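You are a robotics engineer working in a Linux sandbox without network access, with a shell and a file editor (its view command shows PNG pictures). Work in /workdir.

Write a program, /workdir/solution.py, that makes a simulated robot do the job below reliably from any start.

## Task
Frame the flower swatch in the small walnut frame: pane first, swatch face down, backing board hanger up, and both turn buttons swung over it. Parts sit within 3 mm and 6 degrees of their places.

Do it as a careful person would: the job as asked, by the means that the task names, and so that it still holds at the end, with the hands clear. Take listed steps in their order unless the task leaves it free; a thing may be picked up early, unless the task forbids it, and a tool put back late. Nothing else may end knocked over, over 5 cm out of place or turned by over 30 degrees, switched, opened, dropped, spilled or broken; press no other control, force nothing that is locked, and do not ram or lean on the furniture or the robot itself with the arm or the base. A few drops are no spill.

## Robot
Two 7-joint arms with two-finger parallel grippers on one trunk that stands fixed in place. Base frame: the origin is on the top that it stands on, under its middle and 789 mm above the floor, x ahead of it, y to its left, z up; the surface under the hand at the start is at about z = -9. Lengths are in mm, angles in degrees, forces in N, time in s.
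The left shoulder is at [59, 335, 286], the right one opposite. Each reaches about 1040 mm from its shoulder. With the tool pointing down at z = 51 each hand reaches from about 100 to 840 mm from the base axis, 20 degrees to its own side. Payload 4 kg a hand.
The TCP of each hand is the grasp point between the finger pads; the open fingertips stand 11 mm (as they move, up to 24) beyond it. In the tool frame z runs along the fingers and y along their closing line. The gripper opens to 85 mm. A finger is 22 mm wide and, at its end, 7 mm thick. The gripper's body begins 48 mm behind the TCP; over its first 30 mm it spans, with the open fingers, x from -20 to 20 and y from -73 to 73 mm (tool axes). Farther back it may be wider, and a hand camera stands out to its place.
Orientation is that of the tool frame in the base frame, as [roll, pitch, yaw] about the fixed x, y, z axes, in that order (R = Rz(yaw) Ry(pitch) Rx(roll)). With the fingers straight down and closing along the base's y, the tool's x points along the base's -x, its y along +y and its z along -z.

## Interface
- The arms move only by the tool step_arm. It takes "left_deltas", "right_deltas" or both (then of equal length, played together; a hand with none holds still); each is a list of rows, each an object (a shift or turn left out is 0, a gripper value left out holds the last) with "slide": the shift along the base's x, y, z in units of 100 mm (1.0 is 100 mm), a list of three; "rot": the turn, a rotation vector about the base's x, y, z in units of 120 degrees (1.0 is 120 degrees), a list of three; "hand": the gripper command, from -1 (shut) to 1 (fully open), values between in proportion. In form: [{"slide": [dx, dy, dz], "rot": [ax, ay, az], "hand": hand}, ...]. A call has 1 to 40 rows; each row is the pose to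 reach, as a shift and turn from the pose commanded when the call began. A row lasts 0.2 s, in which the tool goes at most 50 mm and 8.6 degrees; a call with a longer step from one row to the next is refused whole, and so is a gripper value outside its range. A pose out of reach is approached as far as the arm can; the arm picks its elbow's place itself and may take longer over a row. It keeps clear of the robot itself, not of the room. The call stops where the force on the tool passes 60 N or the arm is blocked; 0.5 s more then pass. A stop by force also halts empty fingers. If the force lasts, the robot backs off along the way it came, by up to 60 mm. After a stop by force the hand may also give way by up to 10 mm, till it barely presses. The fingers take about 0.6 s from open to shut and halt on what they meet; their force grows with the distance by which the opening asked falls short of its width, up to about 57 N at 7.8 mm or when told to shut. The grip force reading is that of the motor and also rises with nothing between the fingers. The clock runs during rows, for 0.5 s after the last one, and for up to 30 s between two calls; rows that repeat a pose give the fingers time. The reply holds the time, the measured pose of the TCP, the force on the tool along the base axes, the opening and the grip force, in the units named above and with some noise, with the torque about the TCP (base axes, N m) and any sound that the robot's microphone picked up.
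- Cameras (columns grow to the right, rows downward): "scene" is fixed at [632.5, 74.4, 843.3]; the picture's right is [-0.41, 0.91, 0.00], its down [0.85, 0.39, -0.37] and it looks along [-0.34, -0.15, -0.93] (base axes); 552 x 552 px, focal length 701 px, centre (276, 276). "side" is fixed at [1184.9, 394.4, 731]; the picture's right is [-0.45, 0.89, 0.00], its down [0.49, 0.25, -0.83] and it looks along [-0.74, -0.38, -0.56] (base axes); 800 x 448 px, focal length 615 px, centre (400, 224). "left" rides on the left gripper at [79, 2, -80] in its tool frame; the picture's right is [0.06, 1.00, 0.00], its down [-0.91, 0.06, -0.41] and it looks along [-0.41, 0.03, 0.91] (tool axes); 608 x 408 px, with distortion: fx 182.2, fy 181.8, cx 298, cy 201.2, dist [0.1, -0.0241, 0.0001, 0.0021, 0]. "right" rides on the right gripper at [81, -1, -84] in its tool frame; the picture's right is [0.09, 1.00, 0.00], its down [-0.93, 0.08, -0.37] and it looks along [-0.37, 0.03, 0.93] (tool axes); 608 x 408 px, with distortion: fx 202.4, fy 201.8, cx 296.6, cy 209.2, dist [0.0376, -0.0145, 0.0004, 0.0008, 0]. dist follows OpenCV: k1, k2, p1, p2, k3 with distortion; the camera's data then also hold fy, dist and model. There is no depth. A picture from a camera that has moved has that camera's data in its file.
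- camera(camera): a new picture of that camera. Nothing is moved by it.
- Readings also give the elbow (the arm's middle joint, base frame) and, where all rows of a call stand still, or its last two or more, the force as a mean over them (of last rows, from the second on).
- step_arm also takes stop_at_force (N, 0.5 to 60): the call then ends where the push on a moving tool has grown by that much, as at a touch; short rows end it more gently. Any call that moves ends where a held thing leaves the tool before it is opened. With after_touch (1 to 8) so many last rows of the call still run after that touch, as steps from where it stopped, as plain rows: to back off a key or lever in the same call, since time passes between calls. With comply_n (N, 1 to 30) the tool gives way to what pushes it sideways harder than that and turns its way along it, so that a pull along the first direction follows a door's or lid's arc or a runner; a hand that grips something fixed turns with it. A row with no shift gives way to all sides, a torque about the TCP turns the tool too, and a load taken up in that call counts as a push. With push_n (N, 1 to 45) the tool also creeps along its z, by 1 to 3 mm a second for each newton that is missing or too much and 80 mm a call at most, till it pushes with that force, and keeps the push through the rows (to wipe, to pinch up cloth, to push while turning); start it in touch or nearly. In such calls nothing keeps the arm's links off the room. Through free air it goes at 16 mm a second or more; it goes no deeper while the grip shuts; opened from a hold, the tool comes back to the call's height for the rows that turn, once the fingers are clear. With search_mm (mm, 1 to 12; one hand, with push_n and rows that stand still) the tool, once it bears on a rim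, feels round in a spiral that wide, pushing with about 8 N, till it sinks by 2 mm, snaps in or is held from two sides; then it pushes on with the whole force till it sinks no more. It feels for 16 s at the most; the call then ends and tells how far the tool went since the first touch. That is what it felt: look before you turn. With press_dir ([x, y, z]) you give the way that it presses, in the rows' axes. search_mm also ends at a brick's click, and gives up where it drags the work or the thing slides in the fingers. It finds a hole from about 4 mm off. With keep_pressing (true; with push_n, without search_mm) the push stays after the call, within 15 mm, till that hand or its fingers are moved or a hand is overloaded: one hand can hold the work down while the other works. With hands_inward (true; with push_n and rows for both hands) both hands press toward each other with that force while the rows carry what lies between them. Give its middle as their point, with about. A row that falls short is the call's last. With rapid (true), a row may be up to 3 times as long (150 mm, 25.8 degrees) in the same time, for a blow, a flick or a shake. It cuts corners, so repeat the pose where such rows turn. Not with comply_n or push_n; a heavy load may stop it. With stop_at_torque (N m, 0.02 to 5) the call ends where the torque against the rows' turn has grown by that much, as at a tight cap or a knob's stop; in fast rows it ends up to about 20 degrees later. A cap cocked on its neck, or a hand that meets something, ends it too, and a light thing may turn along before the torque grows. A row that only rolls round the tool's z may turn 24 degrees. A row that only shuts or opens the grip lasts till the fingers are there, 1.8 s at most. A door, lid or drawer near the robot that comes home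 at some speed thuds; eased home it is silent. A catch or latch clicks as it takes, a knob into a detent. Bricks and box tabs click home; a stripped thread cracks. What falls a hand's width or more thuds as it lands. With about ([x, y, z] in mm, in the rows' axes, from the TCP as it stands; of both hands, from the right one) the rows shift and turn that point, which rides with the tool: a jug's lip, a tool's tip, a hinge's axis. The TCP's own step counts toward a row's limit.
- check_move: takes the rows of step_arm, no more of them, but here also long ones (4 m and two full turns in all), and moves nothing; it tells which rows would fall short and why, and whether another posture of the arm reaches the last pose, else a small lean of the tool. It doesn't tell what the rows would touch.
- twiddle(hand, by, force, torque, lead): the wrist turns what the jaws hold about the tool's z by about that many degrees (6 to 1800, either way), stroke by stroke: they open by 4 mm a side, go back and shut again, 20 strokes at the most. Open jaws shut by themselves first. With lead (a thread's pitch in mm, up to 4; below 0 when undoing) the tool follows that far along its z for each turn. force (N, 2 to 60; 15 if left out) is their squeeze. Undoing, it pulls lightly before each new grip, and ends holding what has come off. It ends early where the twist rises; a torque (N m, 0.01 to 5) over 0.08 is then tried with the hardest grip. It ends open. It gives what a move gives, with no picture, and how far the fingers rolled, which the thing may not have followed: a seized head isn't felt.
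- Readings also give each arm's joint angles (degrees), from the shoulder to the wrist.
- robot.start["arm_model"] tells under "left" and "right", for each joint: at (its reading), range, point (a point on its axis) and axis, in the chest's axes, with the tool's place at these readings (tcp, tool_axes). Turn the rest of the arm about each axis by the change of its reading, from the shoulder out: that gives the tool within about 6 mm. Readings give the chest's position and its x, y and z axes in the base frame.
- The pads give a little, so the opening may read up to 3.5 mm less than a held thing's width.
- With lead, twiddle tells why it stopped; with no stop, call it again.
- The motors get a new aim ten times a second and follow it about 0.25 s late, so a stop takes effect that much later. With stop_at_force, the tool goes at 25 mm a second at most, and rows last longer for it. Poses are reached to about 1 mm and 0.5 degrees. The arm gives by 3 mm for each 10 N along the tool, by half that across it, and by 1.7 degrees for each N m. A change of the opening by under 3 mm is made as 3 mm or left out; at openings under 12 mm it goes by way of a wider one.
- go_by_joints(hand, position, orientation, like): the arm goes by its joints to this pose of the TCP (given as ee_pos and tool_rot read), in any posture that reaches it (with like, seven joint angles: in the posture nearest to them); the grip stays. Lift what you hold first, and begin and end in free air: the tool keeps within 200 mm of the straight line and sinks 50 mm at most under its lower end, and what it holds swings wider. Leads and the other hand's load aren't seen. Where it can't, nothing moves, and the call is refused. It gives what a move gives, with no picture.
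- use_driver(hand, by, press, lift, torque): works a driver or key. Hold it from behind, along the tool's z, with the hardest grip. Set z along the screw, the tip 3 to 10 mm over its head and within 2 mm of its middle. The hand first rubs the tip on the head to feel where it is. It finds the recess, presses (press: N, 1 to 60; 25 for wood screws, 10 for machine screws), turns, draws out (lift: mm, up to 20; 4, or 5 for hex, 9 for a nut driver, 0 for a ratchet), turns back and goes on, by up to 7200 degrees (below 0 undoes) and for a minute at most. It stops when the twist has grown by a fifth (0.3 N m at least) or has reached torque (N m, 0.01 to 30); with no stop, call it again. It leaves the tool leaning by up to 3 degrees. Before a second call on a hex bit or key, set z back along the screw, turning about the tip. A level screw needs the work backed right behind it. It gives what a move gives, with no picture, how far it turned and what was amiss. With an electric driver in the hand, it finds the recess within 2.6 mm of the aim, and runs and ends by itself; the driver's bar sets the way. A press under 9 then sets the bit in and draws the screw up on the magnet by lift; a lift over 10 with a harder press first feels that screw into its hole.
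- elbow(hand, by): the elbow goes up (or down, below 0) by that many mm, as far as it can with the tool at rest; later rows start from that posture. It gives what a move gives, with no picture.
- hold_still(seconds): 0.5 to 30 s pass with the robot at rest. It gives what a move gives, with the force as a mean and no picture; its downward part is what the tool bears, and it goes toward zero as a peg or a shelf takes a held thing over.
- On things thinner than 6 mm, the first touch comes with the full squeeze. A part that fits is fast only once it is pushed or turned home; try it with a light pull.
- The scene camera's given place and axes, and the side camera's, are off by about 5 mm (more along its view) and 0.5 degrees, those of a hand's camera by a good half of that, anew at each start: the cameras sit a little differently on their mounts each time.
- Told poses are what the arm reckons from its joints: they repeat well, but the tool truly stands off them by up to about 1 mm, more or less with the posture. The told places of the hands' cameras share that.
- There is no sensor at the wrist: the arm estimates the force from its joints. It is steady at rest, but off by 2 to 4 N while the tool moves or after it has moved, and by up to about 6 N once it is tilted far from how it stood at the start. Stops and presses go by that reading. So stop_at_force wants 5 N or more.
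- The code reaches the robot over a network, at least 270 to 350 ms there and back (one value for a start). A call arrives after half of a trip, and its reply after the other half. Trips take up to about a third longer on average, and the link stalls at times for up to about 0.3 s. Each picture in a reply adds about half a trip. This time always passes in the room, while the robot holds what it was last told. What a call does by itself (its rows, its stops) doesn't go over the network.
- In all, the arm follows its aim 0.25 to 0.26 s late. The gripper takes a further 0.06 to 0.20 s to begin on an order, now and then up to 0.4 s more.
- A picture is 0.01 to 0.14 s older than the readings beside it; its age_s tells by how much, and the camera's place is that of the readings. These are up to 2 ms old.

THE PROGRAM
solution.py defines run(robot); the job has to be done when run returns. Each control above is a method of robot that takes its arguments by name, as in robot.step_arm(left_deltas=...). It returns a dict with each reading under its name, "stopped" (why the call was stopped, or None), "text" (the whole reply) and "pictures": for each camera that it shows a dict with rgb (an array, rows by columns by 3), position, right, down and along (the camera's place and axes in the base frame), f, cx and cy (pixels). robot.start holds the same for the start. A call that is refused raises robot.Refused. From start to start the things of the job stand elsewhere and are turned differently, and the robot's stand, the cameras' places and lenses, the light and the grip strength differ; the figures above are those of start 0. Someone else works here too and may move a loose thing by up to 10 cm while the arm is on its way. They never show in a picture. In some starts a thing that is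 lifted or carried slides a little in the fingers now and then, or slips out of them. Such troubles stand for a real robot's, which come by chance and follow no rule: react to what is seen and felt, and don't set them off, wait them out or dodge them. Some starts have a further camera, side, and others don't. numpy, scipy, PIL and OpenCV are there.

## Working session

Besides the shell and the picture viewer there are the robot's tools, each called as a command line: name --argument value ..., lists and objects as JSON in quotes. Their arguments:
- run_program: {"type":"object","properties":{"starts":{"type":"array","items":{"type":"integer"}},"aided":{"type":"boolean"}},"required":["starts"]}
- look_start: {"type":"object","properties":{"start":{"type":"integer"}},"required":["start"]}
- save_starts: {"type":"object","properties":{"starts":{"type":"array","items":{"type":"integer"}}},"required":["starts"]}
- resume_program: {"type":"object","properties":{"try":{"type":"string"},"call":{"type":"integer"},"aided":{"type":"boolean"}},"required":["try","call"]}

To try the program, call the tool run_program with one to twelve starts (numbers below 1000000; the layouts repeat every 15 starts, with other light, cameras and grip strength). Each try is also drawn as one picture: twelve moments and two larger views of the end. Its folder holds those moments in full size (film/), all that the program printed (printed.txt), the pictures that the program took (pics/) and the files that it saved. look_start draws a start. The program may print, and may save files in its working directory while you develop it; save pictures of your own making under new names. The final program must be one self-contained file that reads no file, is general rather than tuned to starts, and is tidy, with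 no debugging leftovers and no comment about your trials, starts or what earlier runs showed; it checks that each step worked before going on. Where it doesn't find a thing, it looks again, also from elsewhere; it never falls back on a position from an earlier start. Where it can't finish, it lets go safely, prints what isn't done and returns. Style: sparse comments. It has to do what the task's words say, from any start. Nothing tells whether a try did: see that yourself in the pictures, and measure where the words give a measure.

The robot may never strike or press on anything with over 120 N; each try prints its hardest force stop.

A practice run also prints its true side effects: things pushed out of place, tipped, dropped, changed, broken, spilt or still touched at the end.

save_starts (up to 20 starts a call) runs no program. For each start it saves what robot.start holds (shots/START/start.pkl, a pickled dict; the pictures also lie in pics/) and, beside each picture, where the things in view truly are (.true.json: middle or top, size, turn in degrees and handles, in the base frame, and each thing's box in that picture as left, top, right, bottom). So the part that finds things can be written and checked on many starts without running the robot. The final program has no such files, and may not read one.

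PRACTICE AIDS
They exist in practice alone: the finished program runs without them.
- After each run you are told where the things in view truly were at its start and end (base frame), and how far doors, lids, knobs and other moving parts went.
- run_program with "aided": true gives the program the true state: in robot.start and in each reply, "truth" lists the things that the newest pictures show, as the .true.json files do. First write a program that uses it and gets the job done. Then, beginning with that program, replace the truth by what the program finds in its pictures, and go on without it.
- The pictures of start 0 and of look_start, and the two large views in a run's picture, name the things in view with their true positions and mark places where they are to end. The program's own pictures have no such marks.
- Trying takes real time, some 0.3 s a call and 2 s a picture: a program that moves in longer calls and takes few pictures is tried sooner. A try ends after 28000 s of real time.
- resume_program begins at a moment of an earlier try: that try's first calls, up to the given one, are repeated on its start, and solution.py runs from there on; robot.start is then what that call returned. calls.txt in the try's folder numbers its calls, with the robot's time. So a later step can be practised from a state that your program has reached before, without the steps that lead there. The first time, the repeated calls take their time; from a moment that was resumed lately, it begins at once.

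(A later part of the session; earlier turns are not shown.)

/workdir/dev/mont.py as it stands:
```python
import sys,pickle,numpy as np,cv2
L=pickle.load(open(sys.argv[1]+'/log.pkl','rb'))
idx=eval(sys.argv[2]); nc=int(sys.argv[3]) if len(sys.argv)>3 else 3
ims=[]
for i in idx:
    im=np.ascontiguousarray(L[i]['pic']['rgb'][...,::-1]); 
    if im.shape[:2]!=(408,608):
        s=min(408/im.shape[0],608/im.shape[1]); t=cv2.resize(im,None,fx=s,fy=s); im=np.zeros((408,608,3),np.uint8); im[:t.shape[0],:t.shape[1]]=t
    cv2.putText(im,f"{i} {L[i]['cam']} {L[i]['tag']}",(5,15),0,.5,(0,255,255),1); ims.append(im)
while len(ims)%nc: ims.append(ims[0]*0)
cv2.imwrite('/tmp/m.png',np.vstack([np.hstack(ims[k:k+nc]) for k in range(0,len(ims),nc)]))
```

run_program --starts '[16]' --aided true

```text
start 16: the program ran to its end; ended at 235 s after 150 calls; force stops 0; side effects: none; picture: runs/003_start16/film.png
truly, at the start (base frame, mm): small walnut frame middle [399.0, -21.0, 1.0], turned -127.0 degrees; acrylic pane middle [553.0, -7.0, 11.0], turned -25.0 degrees; flower swatch middle [456.0, -144.0, 12.0], turned 146.0 degrees; backing board middle [346.0, 70.0, 2.0], turned 46.0 degrees; right turn button middle [375.0, -70.0, 13.0], turned to 0.0 degrees (shut 90.0, open 0.0); pen pot middle [285.0, -262.0, 44.0], turned -125.0 degrees; left turn button middle [423.0, 28.0, 13.0], turned to 0.0 degrees (shut 90.0, open 0.0); ribbed rest middle [502.0, -76.0, 2.0], turned 56.0 degrees; small canvas middle [259.0, 178.0, 3.0], turned 52.0 degrees; teal dotted cotton middle [259.0, 179.0, -5.0], its own corners [[283.0, -14.0, -5.0], [449.0, 199.0, -5.0], [237.0, 368.0, -5.0], [70.0, 155.0, -5.0]], 100% lying open
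truly, at the end (base frame, mm): small walnut frame middle [356.0, -34.0, 1.0], turned -37.0 degrees; acrylic pane middle [556.0, -4.0, 11.0], turned -25.0 degrees; flower swatch middle [456.0, -96.0, 11.0], turned -35.0 degrees; backing board middle [357.0, -33.0, 10.0], turned 144.0 degrees; right turn button middle [402.0, -56.0, 13.0], turned to 24.6 degrees (shut 90.0, open 0.0); left turn button middle [320.0, -11.0, 13.0], turned to 74.3 degrees (shut 90.0, open 0.0); ribbed rest middle [504.0, -74.0, 2.0], turned 56.0 degrees; pen pot middle [285.0, -262.0, 44.0], turned -125.0 degrees; small canvas middle [259.0, 178.0, 3.0], turned 52.0 degrees; teal dotted cotton middle [259.0, 179.0, -5.0], its own corners [[283.0, -14.0, -5.0], [449.0, 199.0, -5.0], [237.0, 368.0, -5.0], [70.0, 155.0, -5.0]], 100% lying open
truly, parts that move: right turn button turns from 90 (shut) to 0 (open) degrees: 0 at the start, 0 to 27.3 on the way, 24.6 at the end; left turn button turns from 90 (shut) to 0 (open) degrees: 0 at the start, 0 to 74.4 on the way, 74.3 at the end
 a turn about the tool's z of: [330.0, -130.0]"]
grip left 85 85.0 0.1 [1.5, -0.8, -0.6] None ["left joints allow a turn about the tool's z of: [330.0, -130.0]"]
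{'name': 'right turn button', 'centre': [409.0, -69.0, 13.0], 'moves': 'turns', 'axis': [0.0, 0.0, 1.0], 'pivot': [399.0, -67.0, 8.0], 'now': 0.0, 'shut_open': [90.0, 0.0]}
    small walnut frame [410.0, -14.0, 1.0] -101.0 0 [-5.0, 8.0]
by 90.0
above left [410.8 -69.3  72.1] err [ 0.5 -0.1  0.6] [-0.16  0.23 -0.1 ] None F [0.6, 0.3, -0.7] [0.0, 0.19, 0.22] open 85.0 0.0 t 216.5 [ 65.  47.  30.  87. -27.  53. -16.] ["left joints allow a turn about the tool's z of: [260.0, -180.0]"]
grip left 13 13.7 0.1 [0.3, -0.2, -0.4] None ["left joints allow a turn about the tool's z of: [260.0, -180.0]"]
down left [410.8 -69.3  37.1] err [-0.3 -0.4  2.2] [ 0.34 -0.37  0.  ] None F [1.0, 0.3, 4.7] [0.36, 0.39, 0.31] open 13.7 0.8 t 220.7 [ 65.  50.  28.  88. -28.  49. -16.] ["left joints allow a turn about the tool's z of: [260.0, -180.0]"]
grip left 0 2.7 40.2 [1.3, 0.1, 6.4] None ["left joints allow a turn about the tool's z of: [260.0, -180.0]"]
turn left [410.3 -63.1  37.1] err [ 0.7 -1.4  2. ] [-0.32 -0.   -0.3 ] None F [2.1, -1.4, 8.3] [0.17, 0.21, -0.03] open 3.1 40.6 t 224.9 [ 69.  51.  36.  90. -36.  51. -39.] ["left joints allow a turn about the tool's z of: [290.0, -160.0]"]
26.4
    small walnut frame [407.0, -15.0, 1.0] -98.0 0 [-6.0, 8.0]
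turn left [406.9 -57.9  37.1] err [1.  0.2 2.3] [-0.36  0.05 -0.3 ] None F [3.3, -1.6, 11.4] [0.29, -0.12, -0.1] open 3.1 40.6 t 226.9 [ 72.  52.  42.  92. -42.  53. -64.] ["left joints allow a turn about the tool's z of: [320.0, -130.0]"]
27.3
    small walnut frame [381.0, -16.0, 1.0] -69.0 0 [-6.0, 8.0]
turn left [401.3 -55.2  37.1] err [0.7 0.1 2. ] [-0.28  0.16 -0.1 ] None F [3.0, -0.9, 16.3] [0.27, 0.23, -0.09] open 3.1 40.9 t 229.0 [ 76.  54.  49.  93. -48.  56. -89.] ["left joints allow a turn about the tool's z of: [350.0, -100.0]"]
27.3
    small walnut frame [358.0, -33.0, 1.0] -39.0 0 [-6.0, 8.0]
grip left 13 12.9 0.1 [1.4, -1.6, -1.2] None ["left joints allow a turn about the tool's z of: [350.0, -100.0]"]
 left [401.9 -54.8  84. ] err [-3.7  1.6 -8.6] [-0.    0.51  0.5 ] None F [0.6, -0.4, -0.4] [0.26, 0.18, 0.3] open 12.9 0.0 t 232.3 [ 77.  51.  51.  92. -45.  60. -92.] ["left joints allow a turn about the tool's z of: [350.0, -100.0]"]
grip left 85 85.0 0.0 [0.5, -0.5, -0.4] None ["left joints allow a turn about the tool's z of: [350.0, -100.0]"]
```

```bash
cd /workdir; sed -E "s/\"(left|right) joints allow[^\"]*\"//" runs/003_start16/printed.txt | cut -c1-230; python3 dev/mont.py runs/003_start16 'range(1,21)' 4
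```

```text
park left [400. 330. 300.] err [  23.6 -112.4   17.9] [  -0.29   -0.19 -179.7 ] None F [1.2, -1.6, 0.0] [0.17, 0.15, 0.13] open 85.0 0.0 t 4.7 [  8.  11. -11.  93.   2.  77.  11.] []
x right [ 400. -150.  200.] err [ 0.1  0.1 -0.2] [-0.1  0.2  0.1] None F [1.3, -1.1, 1.2] [0.06, 0.11, 0.07] open 85.0 0.1 t 8.4 [  5.  20. -30. 106.  12.  57.  50.] []
x right [ 270. -100.  145.] err [ 0.  -0.7  0.1] [ 0.2 -0.  -0.3] None F [-0.3, -1.0, 1.0] [0.04, -0.12, -0.05] open 85.0 0.1 t 10.4 [ 21.  18. -32. 124.  14.  42.  27.] []
x right [ 270. -100.   14.] err [ 0.1 -0.1  0.1] [ 0.  -0.2  0.1] None F [0.3, -0.6, -0.2] [0.02, -0.02, -0.07] open 85.0 0.0 t 12.3 [ 38.  36. -13. 132.  32.  15.  10.] []
grip right 85 85.0 0.1 [0.3, -0.5, -0.4] None []
  touch 1 right [ 270. -100.    7.] err [-0.5  0.4 -0.7] [ 0.  -0.2  0.1] None F [0.7, -1.5, 1.5] [0.02, 0.04, 0.04] open 85.0 0.1 t 15.1 [ 39.  37. -12. 132.  33.  13.  10.] []
  touch 0 right [ 270. -100.    6.] err [-0.2  0.6  0.4] [0.1 0.3 0.1] None F [0.0, -0.7, 1.4] [0.05, -0.13, 0.11] open 85.0 0.0 t 16.4 [ 38.  38. -12. 132.  33.  14.  10.] []
  touch -1 right [ 270. -100.    5.] err [ 0.5 -0.6  0.5] [0.1 0.2 0.1] None F [-1.2, 0.7, 1.1] [-0.25, -0.22, 0.07] open 85.0 0.2 t 17.6 [ 38.  38. -12. 132.  33.  13.  10.] []
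  touch -2 right [ 270. -100.    4.] err [ 0.1 -0.6  1.2] [ 0.  -0.1  0.1] None F [1.0, -1.5, 5.8] [-0.17, -0.03, 0.08] open 85.4 1.4 t 18.9 [ 39.  38. -11. 132.  33.  13.  10.] []
  touch -3 right [ 270. -100.    3.] err [ 0.  -0.4  2.1] [-0.  -0.1 -0.2] None F [0.9, -2.4, 11.4] [-0.14, -0.03, 0.25] open 85.4 1.7 t 20.1 [ 39.  38. -11. 132.  33.  13.  10.] []
x right [ 270.  -100.    20.3] err [-0.2  1.  -3.8] [-0.  -0.1 -0.2] None F [-0.4, 0.5, 0.0] [-0.19, -0.1, -0.15] open 85.0 0.0 t 21.4 [ 37.  36. -14. 132.  32.  16.  10.] []
grip right 66 66.3 0.1 [-0.4, 0.6, -0.2] None []
  touch 1 right [ 270.  -100.    13.3] err [-0.2  0.7  0.4] [-0.1 -0.   0.3] None F [0.0, -0.3, 0.5] [-0.09, -0.08, 0.0] open 66.3 0.1 t 24.4 [ 38.  36. -14. 132.  32.  15.  11.] []
  touch 0 right [ 270.  -100.    12.3] err [ 0.1 -1.  -0.2] [-0.1  0.  -0.2] None F [-0.5, 0.2, 0.8] [-0.16, 0.0, -0.13] open 65.9 0.1 t 25.7 [ 38.  36. -13. 132.  32.  15.  10.] []
  touch -1 right [ 270.  -100.    11.3] err [0.5 0.4 0.6] [-0.1  0.  -0.2] None F [-0.9, -0.3, 2.6] [-0.22, -0.15, 0.0] open 66.3 1.1 t 26.9 [ 38.  37. -13. 132.  32.  15.  10.] []
  touch -2 right [ 270.  -100.    10.3] err [0.6 0.7 1.5] [-0.   0.   0.3] None F [0.4, 0.8, 5.5] [-0.32, -0.24, -0.01] open 66.3 2.2 t 28.1 [ 38.  37. -13. 132.  32.  15.  10.] []
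  touch -3 right [ 270.  -100.     9.3] err [0.4 0.6 2.3] [ 0.1 -0.1 -0. ] None F [-0.1, 0.1, 10.6] [-0.42, -0.23, 0.05] open 67.1 3.6 t 29.4 [ 38.  36. -13. 132.  32.  14.  10.] []
x right [ 270.  -100.    23.1] err [-1.9 -1.6 -4.5] [ 0.  0. -0.] None F [0.5, 0.4, 0.1] [-0.08, 0.02, -0.07] open 65.9 0.1 t 30.7 [ 37.  35. -14. 132.  32.  16.  11.] []
grip right 54 54.2 0.1 [0.6, 0.5, 0.2] None []
  touch 1 right [ 270.  -100.    16.1] err [0.9 0.4 0.4] [-0.1  0.1 -0. ] None F [-1.3, -0.3, 0.2] [-0.11, -0.32, -0.09] open 53.8 0.1 t 33.5 [ 37.  36. -14. 132.  32.  16.  11.] []
  touch 0 right [ 270.  -100.    15.1] err [-0.5 -0.3  0. ] [-0.1  0.  -0.1] None F [-1.2, 0.2, 0.7] [-0.23, -0.25, 0.03] open 53.8 0.1 t 34.8 [ 37.  36. -14. 132.  32.  15.  11.] []
  touch -1 right [ 270.  -100.    14.1] err [0.2 0.4 0.7] [0. 0. 0.] None F [-1.5, -0.5, 4.8] [-0.17, -0.16, 0.01] open 54.2 0.6 t 36.0 [ 37.  36. -14. 132.  32.  15.  11.] []
  touch -2 right [ 270.  -100.    13.1] err [0.3 0.4 1.6] [0. 0. 0.] None F [-1.1, -1.3, 9.9] [-0.21, -0.1, -0.02] open 54.2 2.2 t 37.3 [ 37.  36. -14. 132.  32.  15.  11.] []
  touch -3 right [ 270.  -100.    12.1] err [0.5 0.4 2.5] [0.1 0.1 0. ] None F [-1.2, -0.2, 15.3] [-0.27, -0.01, -0.04] open 55.0 2.8 t 38.5 [ 37.  36. -14. 132.  32.  15.  11.] []
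x right [ 270.  -100.    27.2] err [-1.2 -0.4 -5.4] [0. 0. 0.] None F [-0.2, 0.3, -1.4] [-0.14, -0.18, -0.11] open 53.8 0.0 t 39.8 [ 36.  35. -15. 132.  31.  17.  11.] []
grip right 12 12.1 0.1 [0.0, 0.2, -1.4] None []
  touch 1 right [ 270.  -100.    20.2] err [ 0.4 -0.8  0.6] [0.  0.1 0. ] None F [-0.2, -0.1, -1.9] [-0.11, -0.03, -0.07] open 12.1 0.0 t 42.7 [ 36.  35. -15. 132.  31.  17.  11.] []
  touch 0 right [ 270.  -100.    19.2] err [ 0.4  0.4 -0.1] [ 0.  0. -0.] None F [0.0, -0.7, 0.4] [-0.03, -0.16, 0.06] open 12.1 0.2 t 43.9 [ 36.  36. -15. 131.  32.  16.  11.] []
  touch -1 right [ 270.  -100.    18.2] err [0.3 0.4 0.9] [ 0.   0.  -0.1] None F [1.4, -1.2, 2.2] [-0.03, -0.15, 0.07] open 11.7 0.0 t 45.1 [ 37.  36. -14. 132.  32.  16.  11.] []
  touch -2 right [ 270.  -100.    17.2] err [0.2 0.3 1.8] [ 0.1 -0.1 -0.1] None F [1.1, -0.5, 7.3] [-0.07, -0.11, 0.04] open 12.1 0.1 t 46.4 [ 37.  35. -14. 132.  32.  16.  11.] []
  touch -3 right [ 270.  -100.    16.2] err [0.2 0.3 2.8] [ 0.1 -0.1 -0.1] None F [0.4, -1.2, 12.8] [-0.07, -0.11, 0.05] open 12.1 0.0 t 47.6 [ 37.  35. -14. 132.  32.  16.  11.] []
x right [ 270. -100.   27.] err [-1.5 -1.6 -5.3] [-0.1 -0.   0.3] None F [0.3, -0.8, -0.6] [-0.02, -0.07, -0.12] open 12.1 0.1 t 48.9 [ 36.  35. -15. 132.  31.  17.  11.] []
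grip right 0 0.0 37.2 [0.5, -1.1, -0.7] None []
  touch 1 right [ 270. -100.   20.] err [-0.2  0.6 -0.8] [-0.1  0.1  0.3] None F [1.0, -1.0, -1.4] [-0.07, -0.03, 0.08] open 0.0 36.9 t 51.6 [ 36.  35. -15. 131.  32.  16.  11.] []
  touch 0 right [ 270. -100.   19.] err [0.8 0.4 0.6] [-0.1  0.  -0.2] None F [0.8, -0.3, -0.1] [-0.06, -0.11, 0.04] open 0.0 36.9 t 52.8 [ 36.  35. -15. 131.  31.  17.  11.] []
  touch -1 right [ 270. -100.   18.] err [-0.1 -0.6  0.5] [ 0.4 -0.  -0.2] None F [0.2, -1.2, 0.7] [0.1, -0.03, 0.12] open 0.0 36.8 t 54.0 [ 36.  35. -14. 132.  32.  15.  11.] []
  touch -2 right [ 270. -100.   17.] err [ 0.  -0.4  1.5] [0.  0.  0.3] None F [0.2, -1.0, 7.0] [-0.05, 0.14, 0.15] open 0.0 37.1 t 55.3 [ 37.  36. -14. 132.  32.  16.  11.] []
  touch -3 right [ 270. -100.   16.] err [-0.1 -0.3  2.4] [-0.1  0.  -0.2] None F [-1.1, -2.4, 13.3] [-0.26, 0.04, 0.09] open 0.0 37.0 t 56.5 [ 37.  36. -14. 132.  32.  16.  11.] []
x right [ 270. -100.   27.] err [ 0.   0.6 -4.3] [-0.   0.  -0.2] None F [-0.5, -0.2, 1.5] [0.02, -0.14, -0.03] open 0.0 36.7 t 57.8 [ 36.  35. -15. 131.  31.  17.  11.] []
stop right [ 270. -100.   11.] err [0.2 0.6 7.5] [-0.   0.   0.3] stopped in row 5 (right hand): the force on the tool changed by as much as was asked; the commanded pose now lies on the row's line, as far along as the tool got F 
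x right [ 270. -100.  115.] err [-0.3  0.  -0.4] [-0.  -0.1 -0.1] None F [-0.5, -1.0, 0.1] [0.11, -0.23, -0.16] open 0.0 36.9 t 61.2 [ 23.  22. -30. 126.  19.  36.  22.] []
grip right 85 84.6 0.1 [-0.6, -1.1, -0.3] None []
    acrylic pane [553.0, -7.0, 11.0] -25.0 0 [10.0, 12.0]
hover right [480.5  26.8  88.1] err [0.  0.3 0.1] [0.04 0.09 0.  ] None F [0.7, -0.7, -0.1] [-0.1, -0.09, 0.02] open 84.6 0.1 t 67.3 [ 43.  45.   4.  81.  -4.  54. -62.] []
    acrylic pane [553.0, -7.0, 11.0] -25.0 0 [10.0, 12.0]
hover right [553.   -7.   88.1] err [ 0.2 -0.6 -0.1] [0.04 0.09 0.  ] None F [-1.1, 0.1, 1.1] [-0.15, -0.26, -0.15] open 84.6 0.0 t 69.5 [ 35.  49.   4.  72.  -4.  59. -55.] []
grip right 66.0 65.9 0.1 [-1.2, 0.3, 1.4] None []
 right [553.   -7.   36.1] err [-0.1 -0.1 -0.5] [0.04 0.09 0.  ] None F [-0.3, -1.5, 0.4] [0.09, -0.11, -0.17] open 65.9 0.1 t 73.0 [ 35.  54.   4.  74.  -4.  53. -55.] []
down right [553.   -7.   28.1] err [ 0.3 -0.1  0.3] [-0.08 -0.4   0.1 ] None F [-0.1, -0.5, -0.2] [-0.03, -0.11, 0.0] open 65.9 0.0 t 74.5 [ 36.  54.   4.  74.  -4.  52. -55.] []
grip right 51.0 51.9 1.6 [0.7, -0.5, 0.5] stopped in row 2 (right hand): the held thing left the tool; the commanded pose is now the measured one [, 'stopped in row 2 (right hand): the held thing left the tool; the commanded pose 
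    acrylic pane [556.0, -4.0, 11.0] -25.0 0 [10.0, 12.0]
lift right [553.   -7.   78.1] err [-0.3 -0.3 -0.6] [-0.27  0.13  0.  ] None F [0.4, -0.1, 1.1] [0.0, 0.1, -0.15] open 51.5 0.2 t 78.9 [ 36.  50.   5.  72.  -4.  58. -55.] []
    acrylic pane [556.0, -4.0, 11.0] -25.0 0 [10.0, 12.0]
    small walnut frame [399.0, -21.0, 1.0] -127.0 0 [-5.0, 8.0]
over right [350.9 -84.9  76.1] err [ 0.3 -0.   0. ] [-0.04  0.28 -0.  ] None F [-1.0, 0.5, 0.8] [-0.03, -0.17, -0.01] open 51.5 0.1 t 82.7 [ 28.  32. -16. 116.  15.  34.  -2.] []
    acrylic pane [556.0, -4.0, 11.0] -25.0 0 [10.0, 12.0]
    small walnut frame [399.0, -21.0, 1.0] -127.0 0 [-5.0, 8.0]
over right [399.  -21.   46.1] err [0.1 0.7 0.1] [-0.12 -0.16 -0.1 ] None F [0.1, -0.1, 0.1] [-0.1, -0.1, 0.05] open 51.5 0.0 t 84.9 [ 33.  41. -15. 103.  16.  38.  -4.] []
    acrylic pane [556.0, -4.0, 11.0] -25.0 0 [10.0, 12.0]
set right [242.  -38.   28.6] err [40.   3.7  4.8] [-0.04 -0.22 -0.1 ] None F [0.8, -1.2, 1.6] [0.11, 0.05, -0.03] open 51.5 0.1 t 90.2 [ 45.  36. -11. 121.  16.  25. -16.] []
set right [242.  -38.   28.6] err [-0.3  0.3  0.1] [0.28 0.04 0.2 ] None F [0.7, 0.5, 1.0] [-0.06, -0.06, -0.06] open 51.5 0.0 t 91.7 [ 50.  35. -10. 126.  16.  20. -21.] []
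    acrylic pane [556.0, -4.0, 11.0] -25.0 0 [10.0, 12.0]
grip right 62.0 62.4 0.0 [0.7, 0.7, 1.0] None []
 right [242.  -38.   88.6] err [0.9 0.2 0.2] [ 0.08 -0.06 -0.2 ] None F [-0.1, 0.1, 0.4] [-0.02, -0.01, -0.19] open 62.4 0.1 t 95.2 [ 46.  26. -15. 123.  12.  32. -18.] []
grip right 85 85.0 0.0 [-0.1, 0.4, 0.5] None []
    acrylic pane [556.0, -4.0, 11.0] -25.0 0 [10.0, 12.0]
    small walnut frame [399.0, -21.0, 1.0] -127.0 0 [-5.0, 8.0]
    flower swatch [457.0, -143.0, 12.0] 146.0 0 [10.0, 13.0]
hover right [390.7 -98.3  86.1] err [-0.3 -0.1  0. ] [ 0.14  0.03 -0.  ] None F [1.1, -0.1, -0.1] [-0.16, 0.16, -0.02] open 85.0 0.0 t 101.0 [ 41.  31.   9. 113.  -8.  37. -61.] []
    flower swatch [457.0, -143.0, 12.0] 146.0 0 [10.0, 13.0]
hover right [ 457.  -143.    86.1] err [-0.1  0.  -0.8] [-0.25  0.17  0.2 ] None F [-0.3, -0.6, 1.1] [-0.03, -0.1, 0.07] open 85.0 0.2 t 103.2 [ 31.  34.   9. 106.  -7.  41. -52.] []
grip right 66.0 66.3 0.1 [0.3, -0.8, 0.7] None []
 right [ 457.  -143.    34.1] err [-0.1  0.4 -0.1] [ 0.11  0.17 -0.3 ] None F [-0.5, -0.3, 1.7] [-0.03, -0.16, 0.08] open 66.3 0.0 t 106.8 [ 30.  40.   8. 108.  -9.  33. -51.] []
down right [ 457.  -143.    26.1] err [0.5 0.  0.3] [ 0.08 -0.42  0.2 ] None F [-0.1, -0.2, 1.8] [-0.05, -0.04, 0.18] open 66.3 0.1 t 108.2 [ 30.  41.   7. 108.  -9.  31. -50.] []
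grip right 51.0 51.5 1.4 [-0.2, -0.1, 1.9] None []
    flower swatch [457.0, -143.0, 15.0] 146.0 0 [10.0, 19.0]
lift right [ 457.  -143.    76.1] err [-0.5  0.  -0.7] [-0.28 -0.05  0.3 ] None F [0.5, -0.2, -0.2] [-0.04, 0.0, -0.09] open 48.8 0.7 t 117.2 [ 31.  35.   9. 106.  -8.  39. -52.] []
    flower swatch [456.0, -143.0, 64.0] 146.0 0 [58.0, 70.0]
 right [ 456.5 -143.   155.4] err [ 0.1 -0.5  1.3] [ 0.08 -0.06 -0.1 ] None F [0.3, -0.3, 1.2] [-0.11, -0.11, -0.09] open 48.4 1.2 t 119.3 [ 33.  27.  10. 102.  -6.  52. -53.] []
present right [ 400. -110.  150.] err [-0.3  0.2 -0.5] [0.1 0.2 0.2] None F [-0.9, 1.8, -0.7] [-0.05, -0.22, 0.04] open 48.4 1.3 t 123.8 [-41.  74. -35. 119. -60.  56.  82.] []
meet left [373.  -29.4 150. ] err [-0.3  0.3 -0.9] [ 0.1  0.2 -0. ] None F [2.3, 2.9, -1.0] [0.17, 0.0, -0.3] open 85.0 0.0 t 128.5 [-12.  72. -27. 126. -94.  64. 106.] []
grip left 68.0 68.2 0.2 [2.2, 2.9, -1.1] None []
take left [373.  -79.4 150. ] err [ 0.6 -0.7  0.3] [-0.2 -0.2 -0.1] None F [2.3, 3.2, -1.3] [0.19, 0.01, -0.32] open 68.2 0.0 t 133.7 [  -6.   73.  -30.  123. -102.   63.  108.] []
grip left 51.0 51.1 0.1 [2.3, 3.2, -1.3] None []
[-0.1, 1.7, -0.8]
grip right 68.0 68.2 0.0 [-0.1, 1.5, -0.9] None []
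back right [ 400. -170.  150.] err [-0.2 -0.2 -0.5] [-0.   0.2  0.1] None F [-0.8, 3.4, 1.1] [-0.29, -0.06, -0.09] open 68.2 0.0 t 139.8 [-46.  72. -30. 116. -52.  64.  76.] []
    flower swatch [415.0, -94.0, 18.0] -35.0 172 [10.0, 25.0]
park right [ 420. -480.  280.] err [-0.1  0.   0.5] [ 0.2  0.1 -0. ] None F [0.4, 0.7, 1.3] [-0.2, 0.05, -0.17] open 68.2 0.0 t 144.1 [-31.  14. -10.  96.   2.  71.  20.] []
x left [400. -60. 120.] err [-0.3 -0.2  0.2] [ 0.07 -0.27  0.2 ] None F [1.6, 0.9, -0.9] [-0.14, 0.3, 0.23] open 51.1 0.1 t 148.6 [ 63.  40.  24.  88. -18.  56.  -4.] []
    small walnut frame [399.0, -21.0, 1.0] -127.0 0 [-5.0, 8.0]
over left [463.4  64.5  75.1] err [0.1 0.2 0.1] [ 0.36 -0.02 -0.3 ] None F [0.0, -0.4, -0.1] [-0.08, -0.01, 0.23] open 51.1 0.0 t 152.2 [31. 39. -4. 97.  4. 44. 91.] []
    flower swatch [415.0, -94.0, 18.0] -35.0 172 [10.0, 25.0]
    small walnut frame [399.0, -21.0, 1.0] -127.0 0 [-5.0, 8.0]
over left [415.2   0.6  45.1] err [-0.4  0.3 -0.6] [-0.22  0.04 -0.1 ] None F [2.1, -1.2, -1.6] [0.28, 0.29, 0.18] open 51.1 0.1 t 154.3 [40. 42. -4. 98.  4. 40. 81.] []
    flower swatch [415.0, -94.0, 18.0] -35.0 172 [10.0, 25.0]
set left [399.2  73.6  28.6] err [ 0.5 -1.1  1.7] [-0.32 -0.26  0.2 ] None F [2.5, -2.6, 1.1] [0.07, 0.17, 0.24] open 51.5 0.6 t 158.5 [ 35.  39.  -3. 110.   4.  30.  86.] []
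set left [399.2  73.6  28.6] err [0.5 0.4 0.2] [0.38 0.34 0.3 ] None F [1.4, -1.2, 3.3] [0.11, 0.13, 0.29] open 51.5 0.1 t 159.7 [ 35.  40.  -3. 110.   4.  31.  86.] []
    flower swatch [418.0, -90.0, 17.0] -42.0 172 [10.0, 25.0]
grip left 62.0 62.4 0.1 [0.8, -0.8, -0.2] None []
 left [399.2  73.6  88.6] err [-0.3  0.5  0.2] [ 0.14  0.02 -0.2 ] None F [0.3, 0.0, -0.3] [0.07, 0.08, 0.23] open 62.4 0.0 t 163.1 [ 34.  33.  -4. 108.   4.  40.  87.] []
grip left 85 85.0 0.0 [0.3, 0.0, -0.3] None []
    flower swatch [418.0, -90.0, 17.0] -42.0 172 [10.0, 25.0]
    small walnut frame [394.0, -8.0, 1.0] -117.0 0 [-5.0, 8.0]
    backing board [345.0, 71.0, 2.0] 48.0 1 [-5.0, 10.0]
hover left [398.5 130.5  84.2] err [ 0.4  0.1 -0. ] [-0.14 -0.01 -0.2 ] None F [1.2, -1.6, 0.1] [0.28, 0.03, 0.16] open 85.0 0.0 t 166.5 [ 26.  30.  -6. 114.   4.  35.  98.] []
    backing board [345.0, 71.0, 2.0] 48.0 1 [-5.0, 10.0]
hover left [345.   71.   84.2] err [-0.4 -0.4 -0.1] [ 0.01 -0.14  0.2 ] None F [3.3, 0.6, -1.2] [-0.08, 0.59, 0.17] open 85.0 0.0 t 168.7 [ 38.  30.  -5. 116.   5.  34.  85.] []
grip left 28 27.7 0.1 [3.3, 0.6, -1.2] None []
down left [345.   71.   24.2] err [-0.1  0.1  0.3] [ 0.07 -0.07  0.2 ] None F [1.1, -1.0, -0.5] [0.22, 0.24, 0.18] open 27.7 0.0 t 173.1 [ 39.  38.  -4. 118.   6.  24.  84.] []
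grip left 5 12.1 39.7 [1.2, -1.1, -0.5] None []
lift left [345.   71.   74.2] err [-0.3 -0.4 -0.1] [-0.01  0.28 -0.4 ] None F [1.7, -1.6, -1.6] [0.34, 0.22, 0.15] open 12.1 39.0 t 177.1 [ 39.  31.  -5. 116.   4.  33.  86.] []
    small walnut frame [394.0, -8.0, 1.0] -117.0 0 [-5.0, 8.0]
over left [430.3  63.3  87.2] err [-0.1  0.4 -0.1] [-0.09 -0.18  0.1 ] None F [1.4, -0.5, -1.1] [0.12, 0.24, 0.26] open 12.1 39.9 t 179.3 [ 35.  35.  -1. 102.   1.  42.  80.] []
    backing board [430.0, 64.0, 65.0] 63.0 0 [57.0, 72.0]
    small walnut frame [394.0, -8.0, 1.0] -117.0 0 [-5.0, 8.0]
over left [394.   -8.   57.2] err [ 0.2 -0.   0.2] [0.09 0.18 0.1 ] None F [1.4, -0.9, -0.3] [0.31, 0.22, 0.17] open 12.1 39.2 t 181.5 [44. 40. -1. 99.  1. 41. 71.] []
    backing board [394.0, -8.0, 34.0] 63.0 1 [27.0, 42.0]
set left [394.   -8.   34.7] err [0.5 0.1 4.9] [-0.76 -0.4   0.1 ] None F [0.0, 2.5, 10.2] [-0.16, 0.11, 0.11] open 12.1 39.3 t 183.8 [ 45.  42.  -0. 101.  -0.  36.  72.] []
set left [394.   -8.   34.7] err [ 0.3 -0.2  3. ] [-0.09 -0.18  0.1 ] None F [-2.9, 4.1, 17.8] [-0.28, -0.09, 0.17] open 12.5 40.3 t 185.1 [ 45.  42.   0. 100.  -0.  37.  72.] []
    backing board [395.0, -8.0, 15.0] 63.0 4 [5.0, 26.0]
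grip left 22 21.8 0.0 [1.8, -0.2, -0.5] None []
 left [394.   -8.   94.7] err [-0.1 -0.5 -8.1] [ 0.81  0.26 -0.4 ] None F [1.3, -0.9, -2.0] [0.14, 0.22, 0.02] open 21.8 0.0 t 189.6 [45. 38. -0. 97.  1. 46. 71.] []
grip left 85 85.0 0.1 [1.9, -0.9, -0.8] None []
    backing board [393.0, -10.0, 12.0] 63.0 14 [-1.0, 25.0]
    small walnut frame [396.0, -10.0, 1.0] -117.0 0 [-5.0, 8.0]
{'name': 'left turn button', 'centre': [411.0, 43.0, 13.0], 'moves': 'turns', 'axis': [0.0, 0.0, 1.0], 'pivot': [420.0, 38.0, 8.0], 'now': 0.0, 'shut_open': [90.0, 0.0]}
    small walnut frame [396.0, -10.0, 1.0] -117.0 0 [-5.0, 8.0]
by 90.0
above left [409.3  43.4  72.1] err [-0.2 -0.   0.8] [0.   0.22 0.2 ] None F [1.7, -1.1, -1.2] [0.27, 0.23, 0.19] open 85.0 0.1 t 195.6 [ 55.  38.  23. 104. -21.  42.   7.] []
grip left 13 12.9 0.0 [1.8, -1.1, -1.2] None []
down left [409.3  43.4  37.1] err [-0.4 -0.1 -0.4] [-0.   -0.22  0.  ] None F [1.5, -1.4, -0.9] [0.31, 0.42, 0.15] open 12.9 0.1 t 199.8 [ 53.  42.  21. 106. -23.  37.   8.] []
grip left 0 2.7 40.5 [1.4, -1.7, -0.8] None []
turn left [408.   37.4  37.1] err [ 0.2  0.4 -0. ] [0. 0. 0.] None F [0.9, -1.9, -0.5] [0.43, 0.15, 0.27] open 2.7 41.1 t 203.8 [ 60.  43.  30. 105. -32.  40. -14.] []
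25.3
    small walnut frame [400.0, -11.0, 2.0] -112.0 0 [-5.0, 9.0]
turn left [409.9  31.5  37.1] err [ 0.2 -0.4  0.1] [0.2  0.25 0.1 ] None F [1.1, -0.9, -1.2] [0.33, 0.19, 0.09] open 2.7 40.4 t 205.9 [ 64.  46.  37. 104. -39.  44. -40.] []
53.2
    small walnut frame [402.0, -12.0, 2.0] -110.0 0 [-5.0, 9.0]
turn left [414.6  27.3  37.1] err [-0.3 -0.5 -0. ] [ 0.04 -0.13  0.1 ] None F [2.8, -0.7, -0.6] [0.34, 0.56, 0.22] open 2.7 39.8 t 207.9 [ 69.  49.  45. 103. -46.  48. -64.] []
74.3
    small walnut frame [410.0, -14.0, 1.0] -101.0 0 [-5.0, 8.0]
grip left 13 12.9 0.1 [3.0, -0.7, -0.5] None []
 left [414.4  26.9  82.1] err [-0.1  0.7 -0.4] [-0.05 -0.09 -0.  ] None F [1.5, -0.9, -0.6] [0.21, 0.36, 0.35] open 12.9 0.1 t 210.8 [ 71.  44.  48. 102. -41.  53. -68.] []
grip left 85 85.0 0.1 [1.5, -0.8, -0.6] None []
{'name': 'right turn button', 'centre': [409.0, -69.0, 13.0], 'moves': 'turns', 'axis': [0.0, 0.0, 1.0], 'pivot': [399.0, -67.0, 8.0], 'now': 0.0, 'shut_open': [90.0, 0.0]}
    small walnut frame [410.0, -14.0, 1.0] -101.0 0 [-5.0, 8.0]
by 90.0
above left [410.8 -69.3  72.1] err [ 0.5 -0.1  0.6] [-0.16  0.23 -0.1 ] None F [0.6, 0.3, -0.7] [0.0, 0.19, 0.22] open 85.0 0.0 t 216.5 [ 65.  47.  30.  87. -27.  53. -16.] []
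grip left 13 13.7 0.1 [0.3, -0.2, -0.4] None []
down left [410.8 -69.3  37.1] err [-0.3 -0.4  2.2] [ 0.34 -0.37  0.  ] None F [1.0, 0.3, 4.7] [0.36, 0.39, 0.31] open 13.7 0.8 t 220.7 [ 65.  50.  28.  88. -28.  49. -16.] []
grip left 0 2.7 40.2 [1.3, 0.1, 6.4] None []
turn left [410.3 -63.1  37.1] err [ 0.7 -1.4  2. ] [-0.32 -0.   -0.3 ] None F [2.1, -1.4, 8.3] [0.17, 0.21, -0.03] open 3.1 40.6 t 224.9 [ 69.  51.  36.  90. -36.  51. -39.] []
26.4
    small walnut frame [407.0, -15.0, 1.0] -98.0 0 [-6.0, 8.0]
turn left [406.9 -57.9  37.1] err [1.  0.2 2.3] [-0.36  0.05 -0.3 ] None F [3.3, -1.6, 11.4] [0.29, -0.12, -0.1] open 3.1 40.6 t 226.9 [ 72.  52.  42.  92. -42.  53. -64.] []
27.3
    small walnut frame [381.0, -16.0, 1.0] -69.0 0 [-6.0, 8.0]
turn left [401.3 -55.2  37.1] err [0.7 0.1 2. ] [-0.28  0.16 -0.1 ] None F [3.0, -0.9, 16.3] [0.27, 0.23, -0.09] open 3.1 40.9 t 229.0 [ 76.  54.  49.  93. -48.  56. -89.] []
27.3
    small walnut frame [358.0, -33.0, 1.0] -39.0 0 [-6.0, 8.0]
grip left 13 12.9 0.1 [1.4, -1.6, -1.2] None []
 left [401.9 -54.8  84. ] err [-3.7  1.6 -8.6] [-0.    0.51  0.5 ] None F [0.6, -0.4, -0.4] [0.26, 0.18, 0.3] open 12.9 0.0 t 232.3 [ 77.  51.  51.  92. -45.  60. -92.] []
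grip left 85 85.0 0.0 [0.5, -0.5, -0.4] None []
```

View /tmp/m.png

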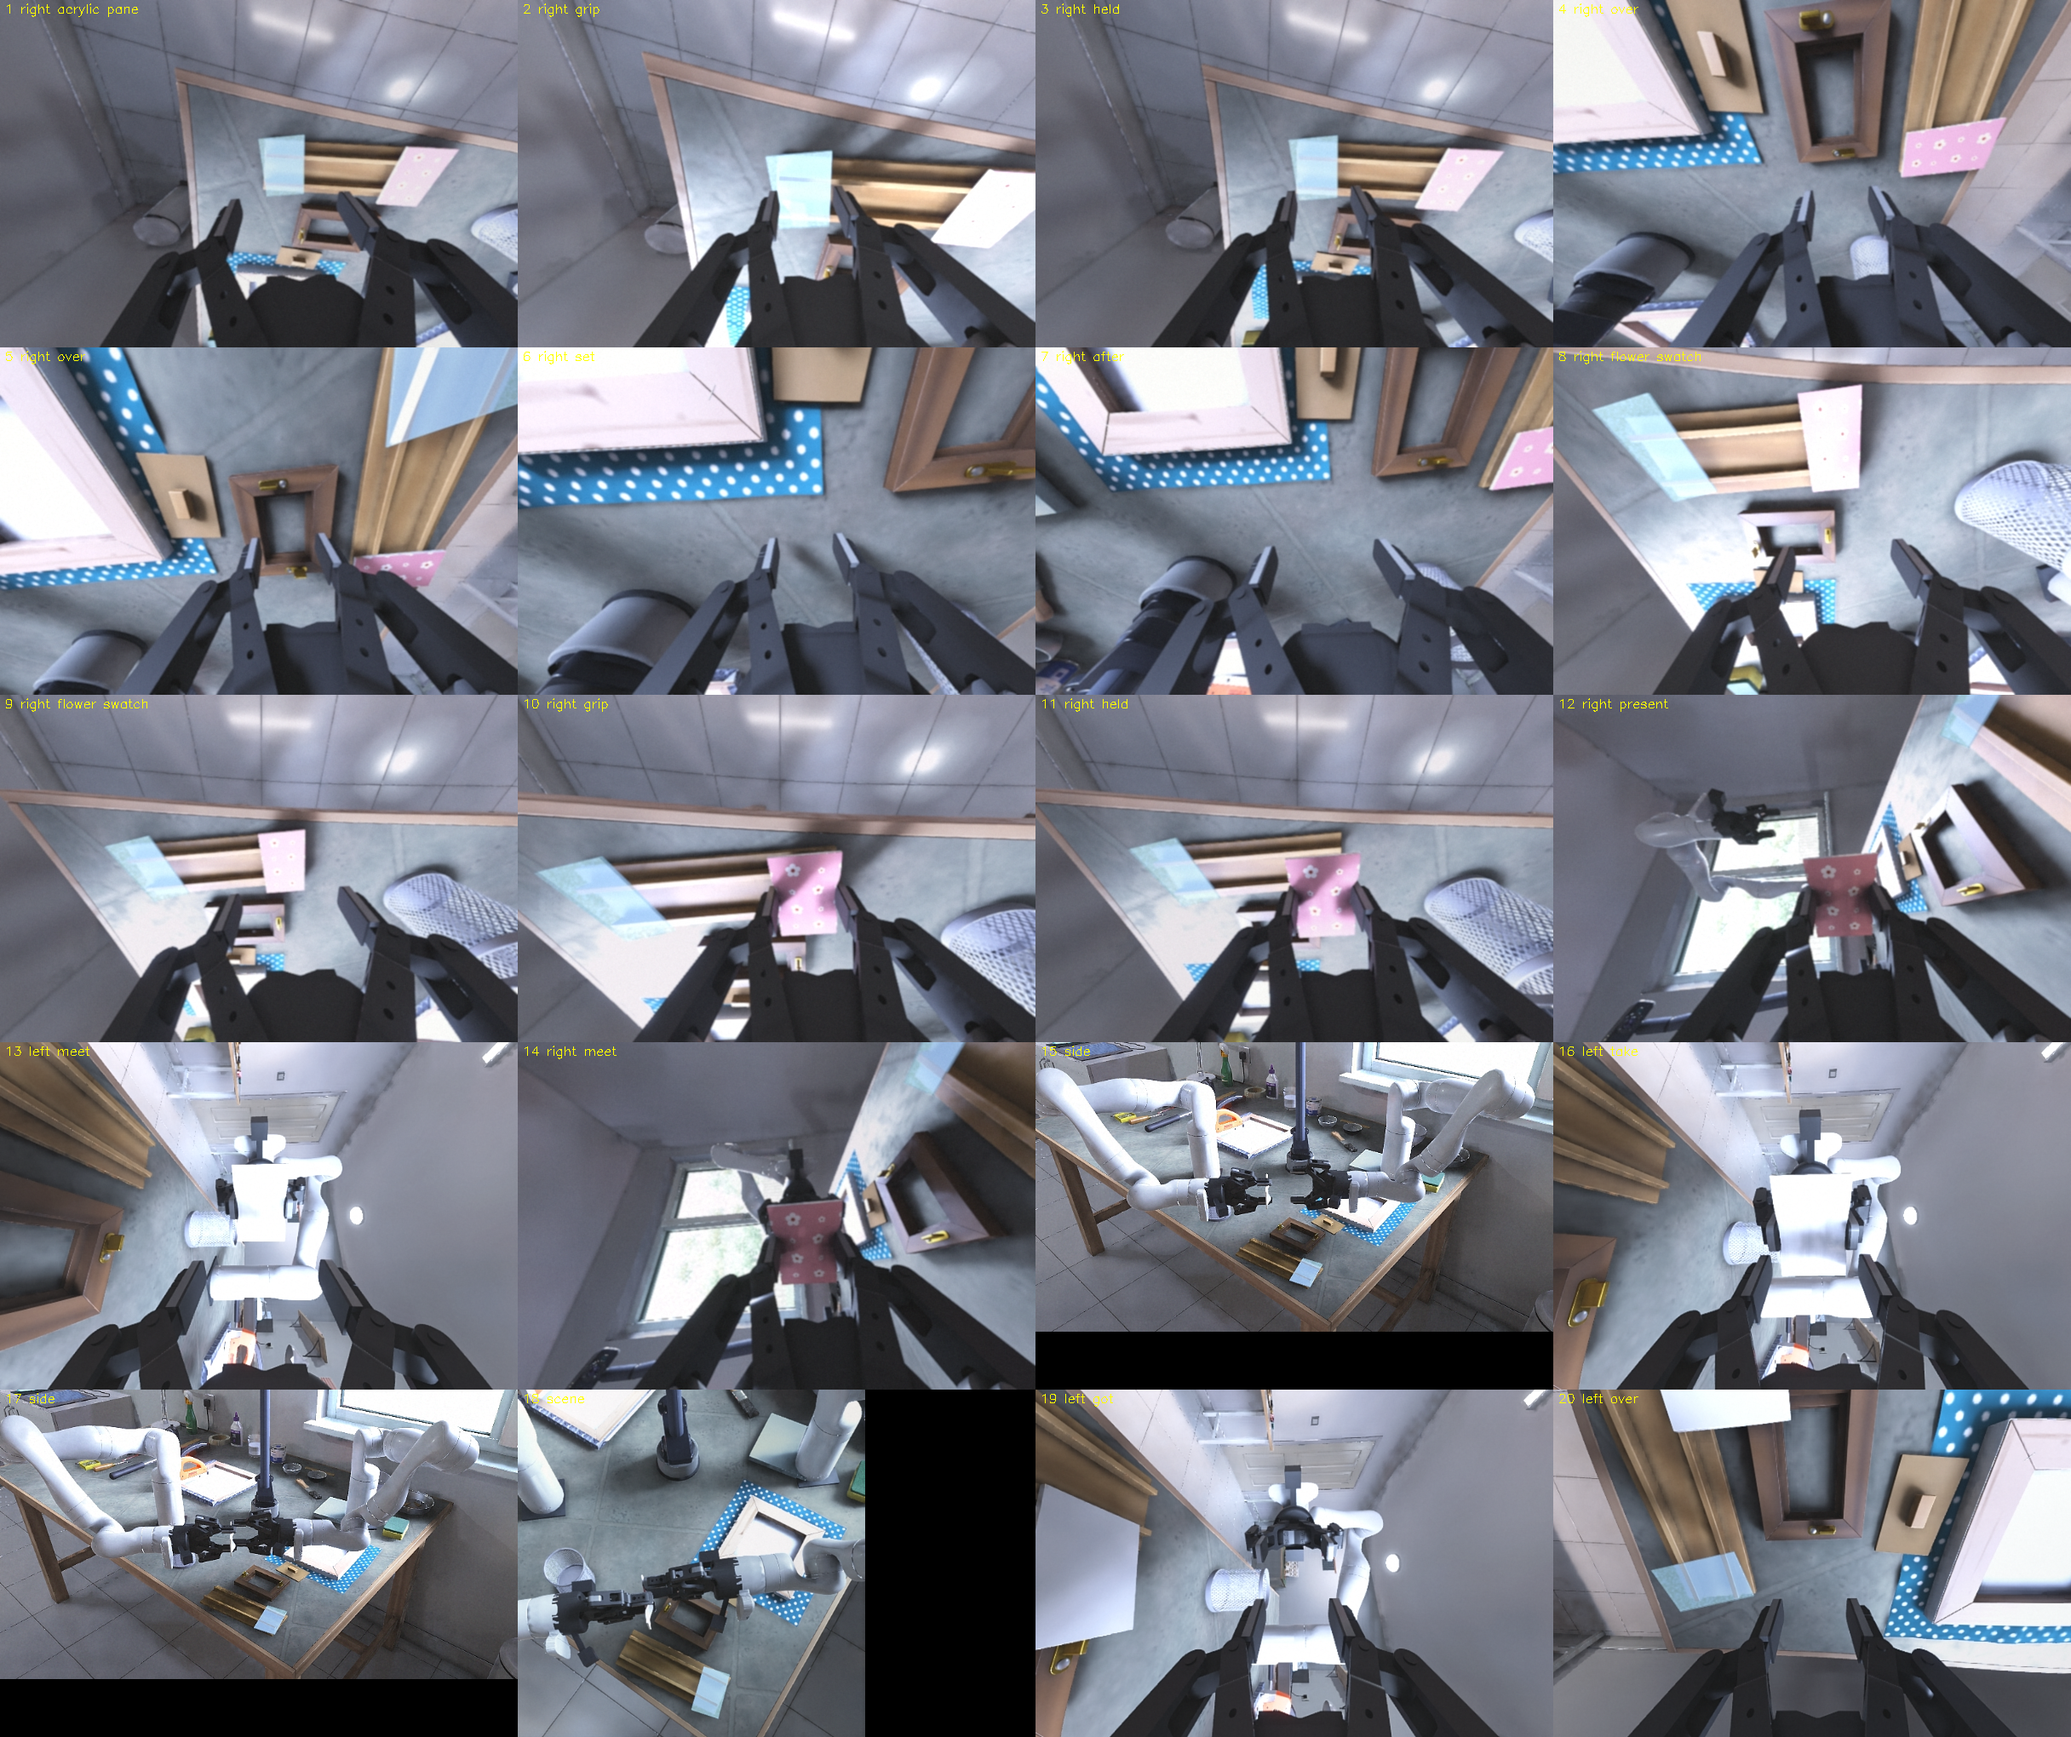

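```bash
cd /workdir; python3 - <<'E'
import pickle,cv2,numpy as np
L=pickle.load(open('runs/003_start16/log.pkl','rb'))
def crop(i,x,y,w,h,s):
    im=L[i]['pic']['rgb'][y:y+h,x:x+w,::-1]
    im=(255*(im/255.)**0.8).astype(np.uint8)
    return cv2.resize(im,None,fx=s,fy=s,interpolation=cv2.INTER_CUBIC)
a=np.hstack([crop(2,240,160,180,135,5),crop(10,240,160,180,135,5)])
b=np.hstack([crop(16,230,130,180,135,5),crop(15,290,190,180,135,5)])
cv2.imwrite('/tmp/z.png',np.vstack([a,b]))
print(L[10]['truth']['flower swatch'],L[12]['truth']['flower swatch'],L[-1]['truth']['flower swatch'])
E
grep -n "left the tool" runs/003_start16/printed.txt
```

```text
{'name': 'flower swatch', 'centre': [457.0, -143.0, 15.0], 'size': [86.0, 54.0, 3.0], 'yaw': 146.0, 'tilt': 0, 'foot_top_z': [10.0, 19.0]} {'name': 'flower swatch', 'centre': [399.0, -103.0, 149.0], 'size': [86.0, 54.0, 3.0], 'yaw': -179.0, 'tilt': 90, 'foot_top_z': [122.0, 177.0]} {'name': 'flower swatch', 'centre': [456.0, -96.0, 11.0], 'size': [86.0, 54.0, 3.0], 'yaw': -35.0, 'tilt': 163, 'foot_top_z': [-4.0, 25.0]}
50:grip right 51.0 51.9 1.6 [0.7, -0.5, 0.5] stopped in row 2 (right hand): the held thing left the tool; the commanded pose is now the measured one ["right joints allow a turn about the tool's z of: [150.0, -270.0]", 'stopped in row 2 (right hand): the held thing left the tool; the commanded pose is now the measured one']
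```

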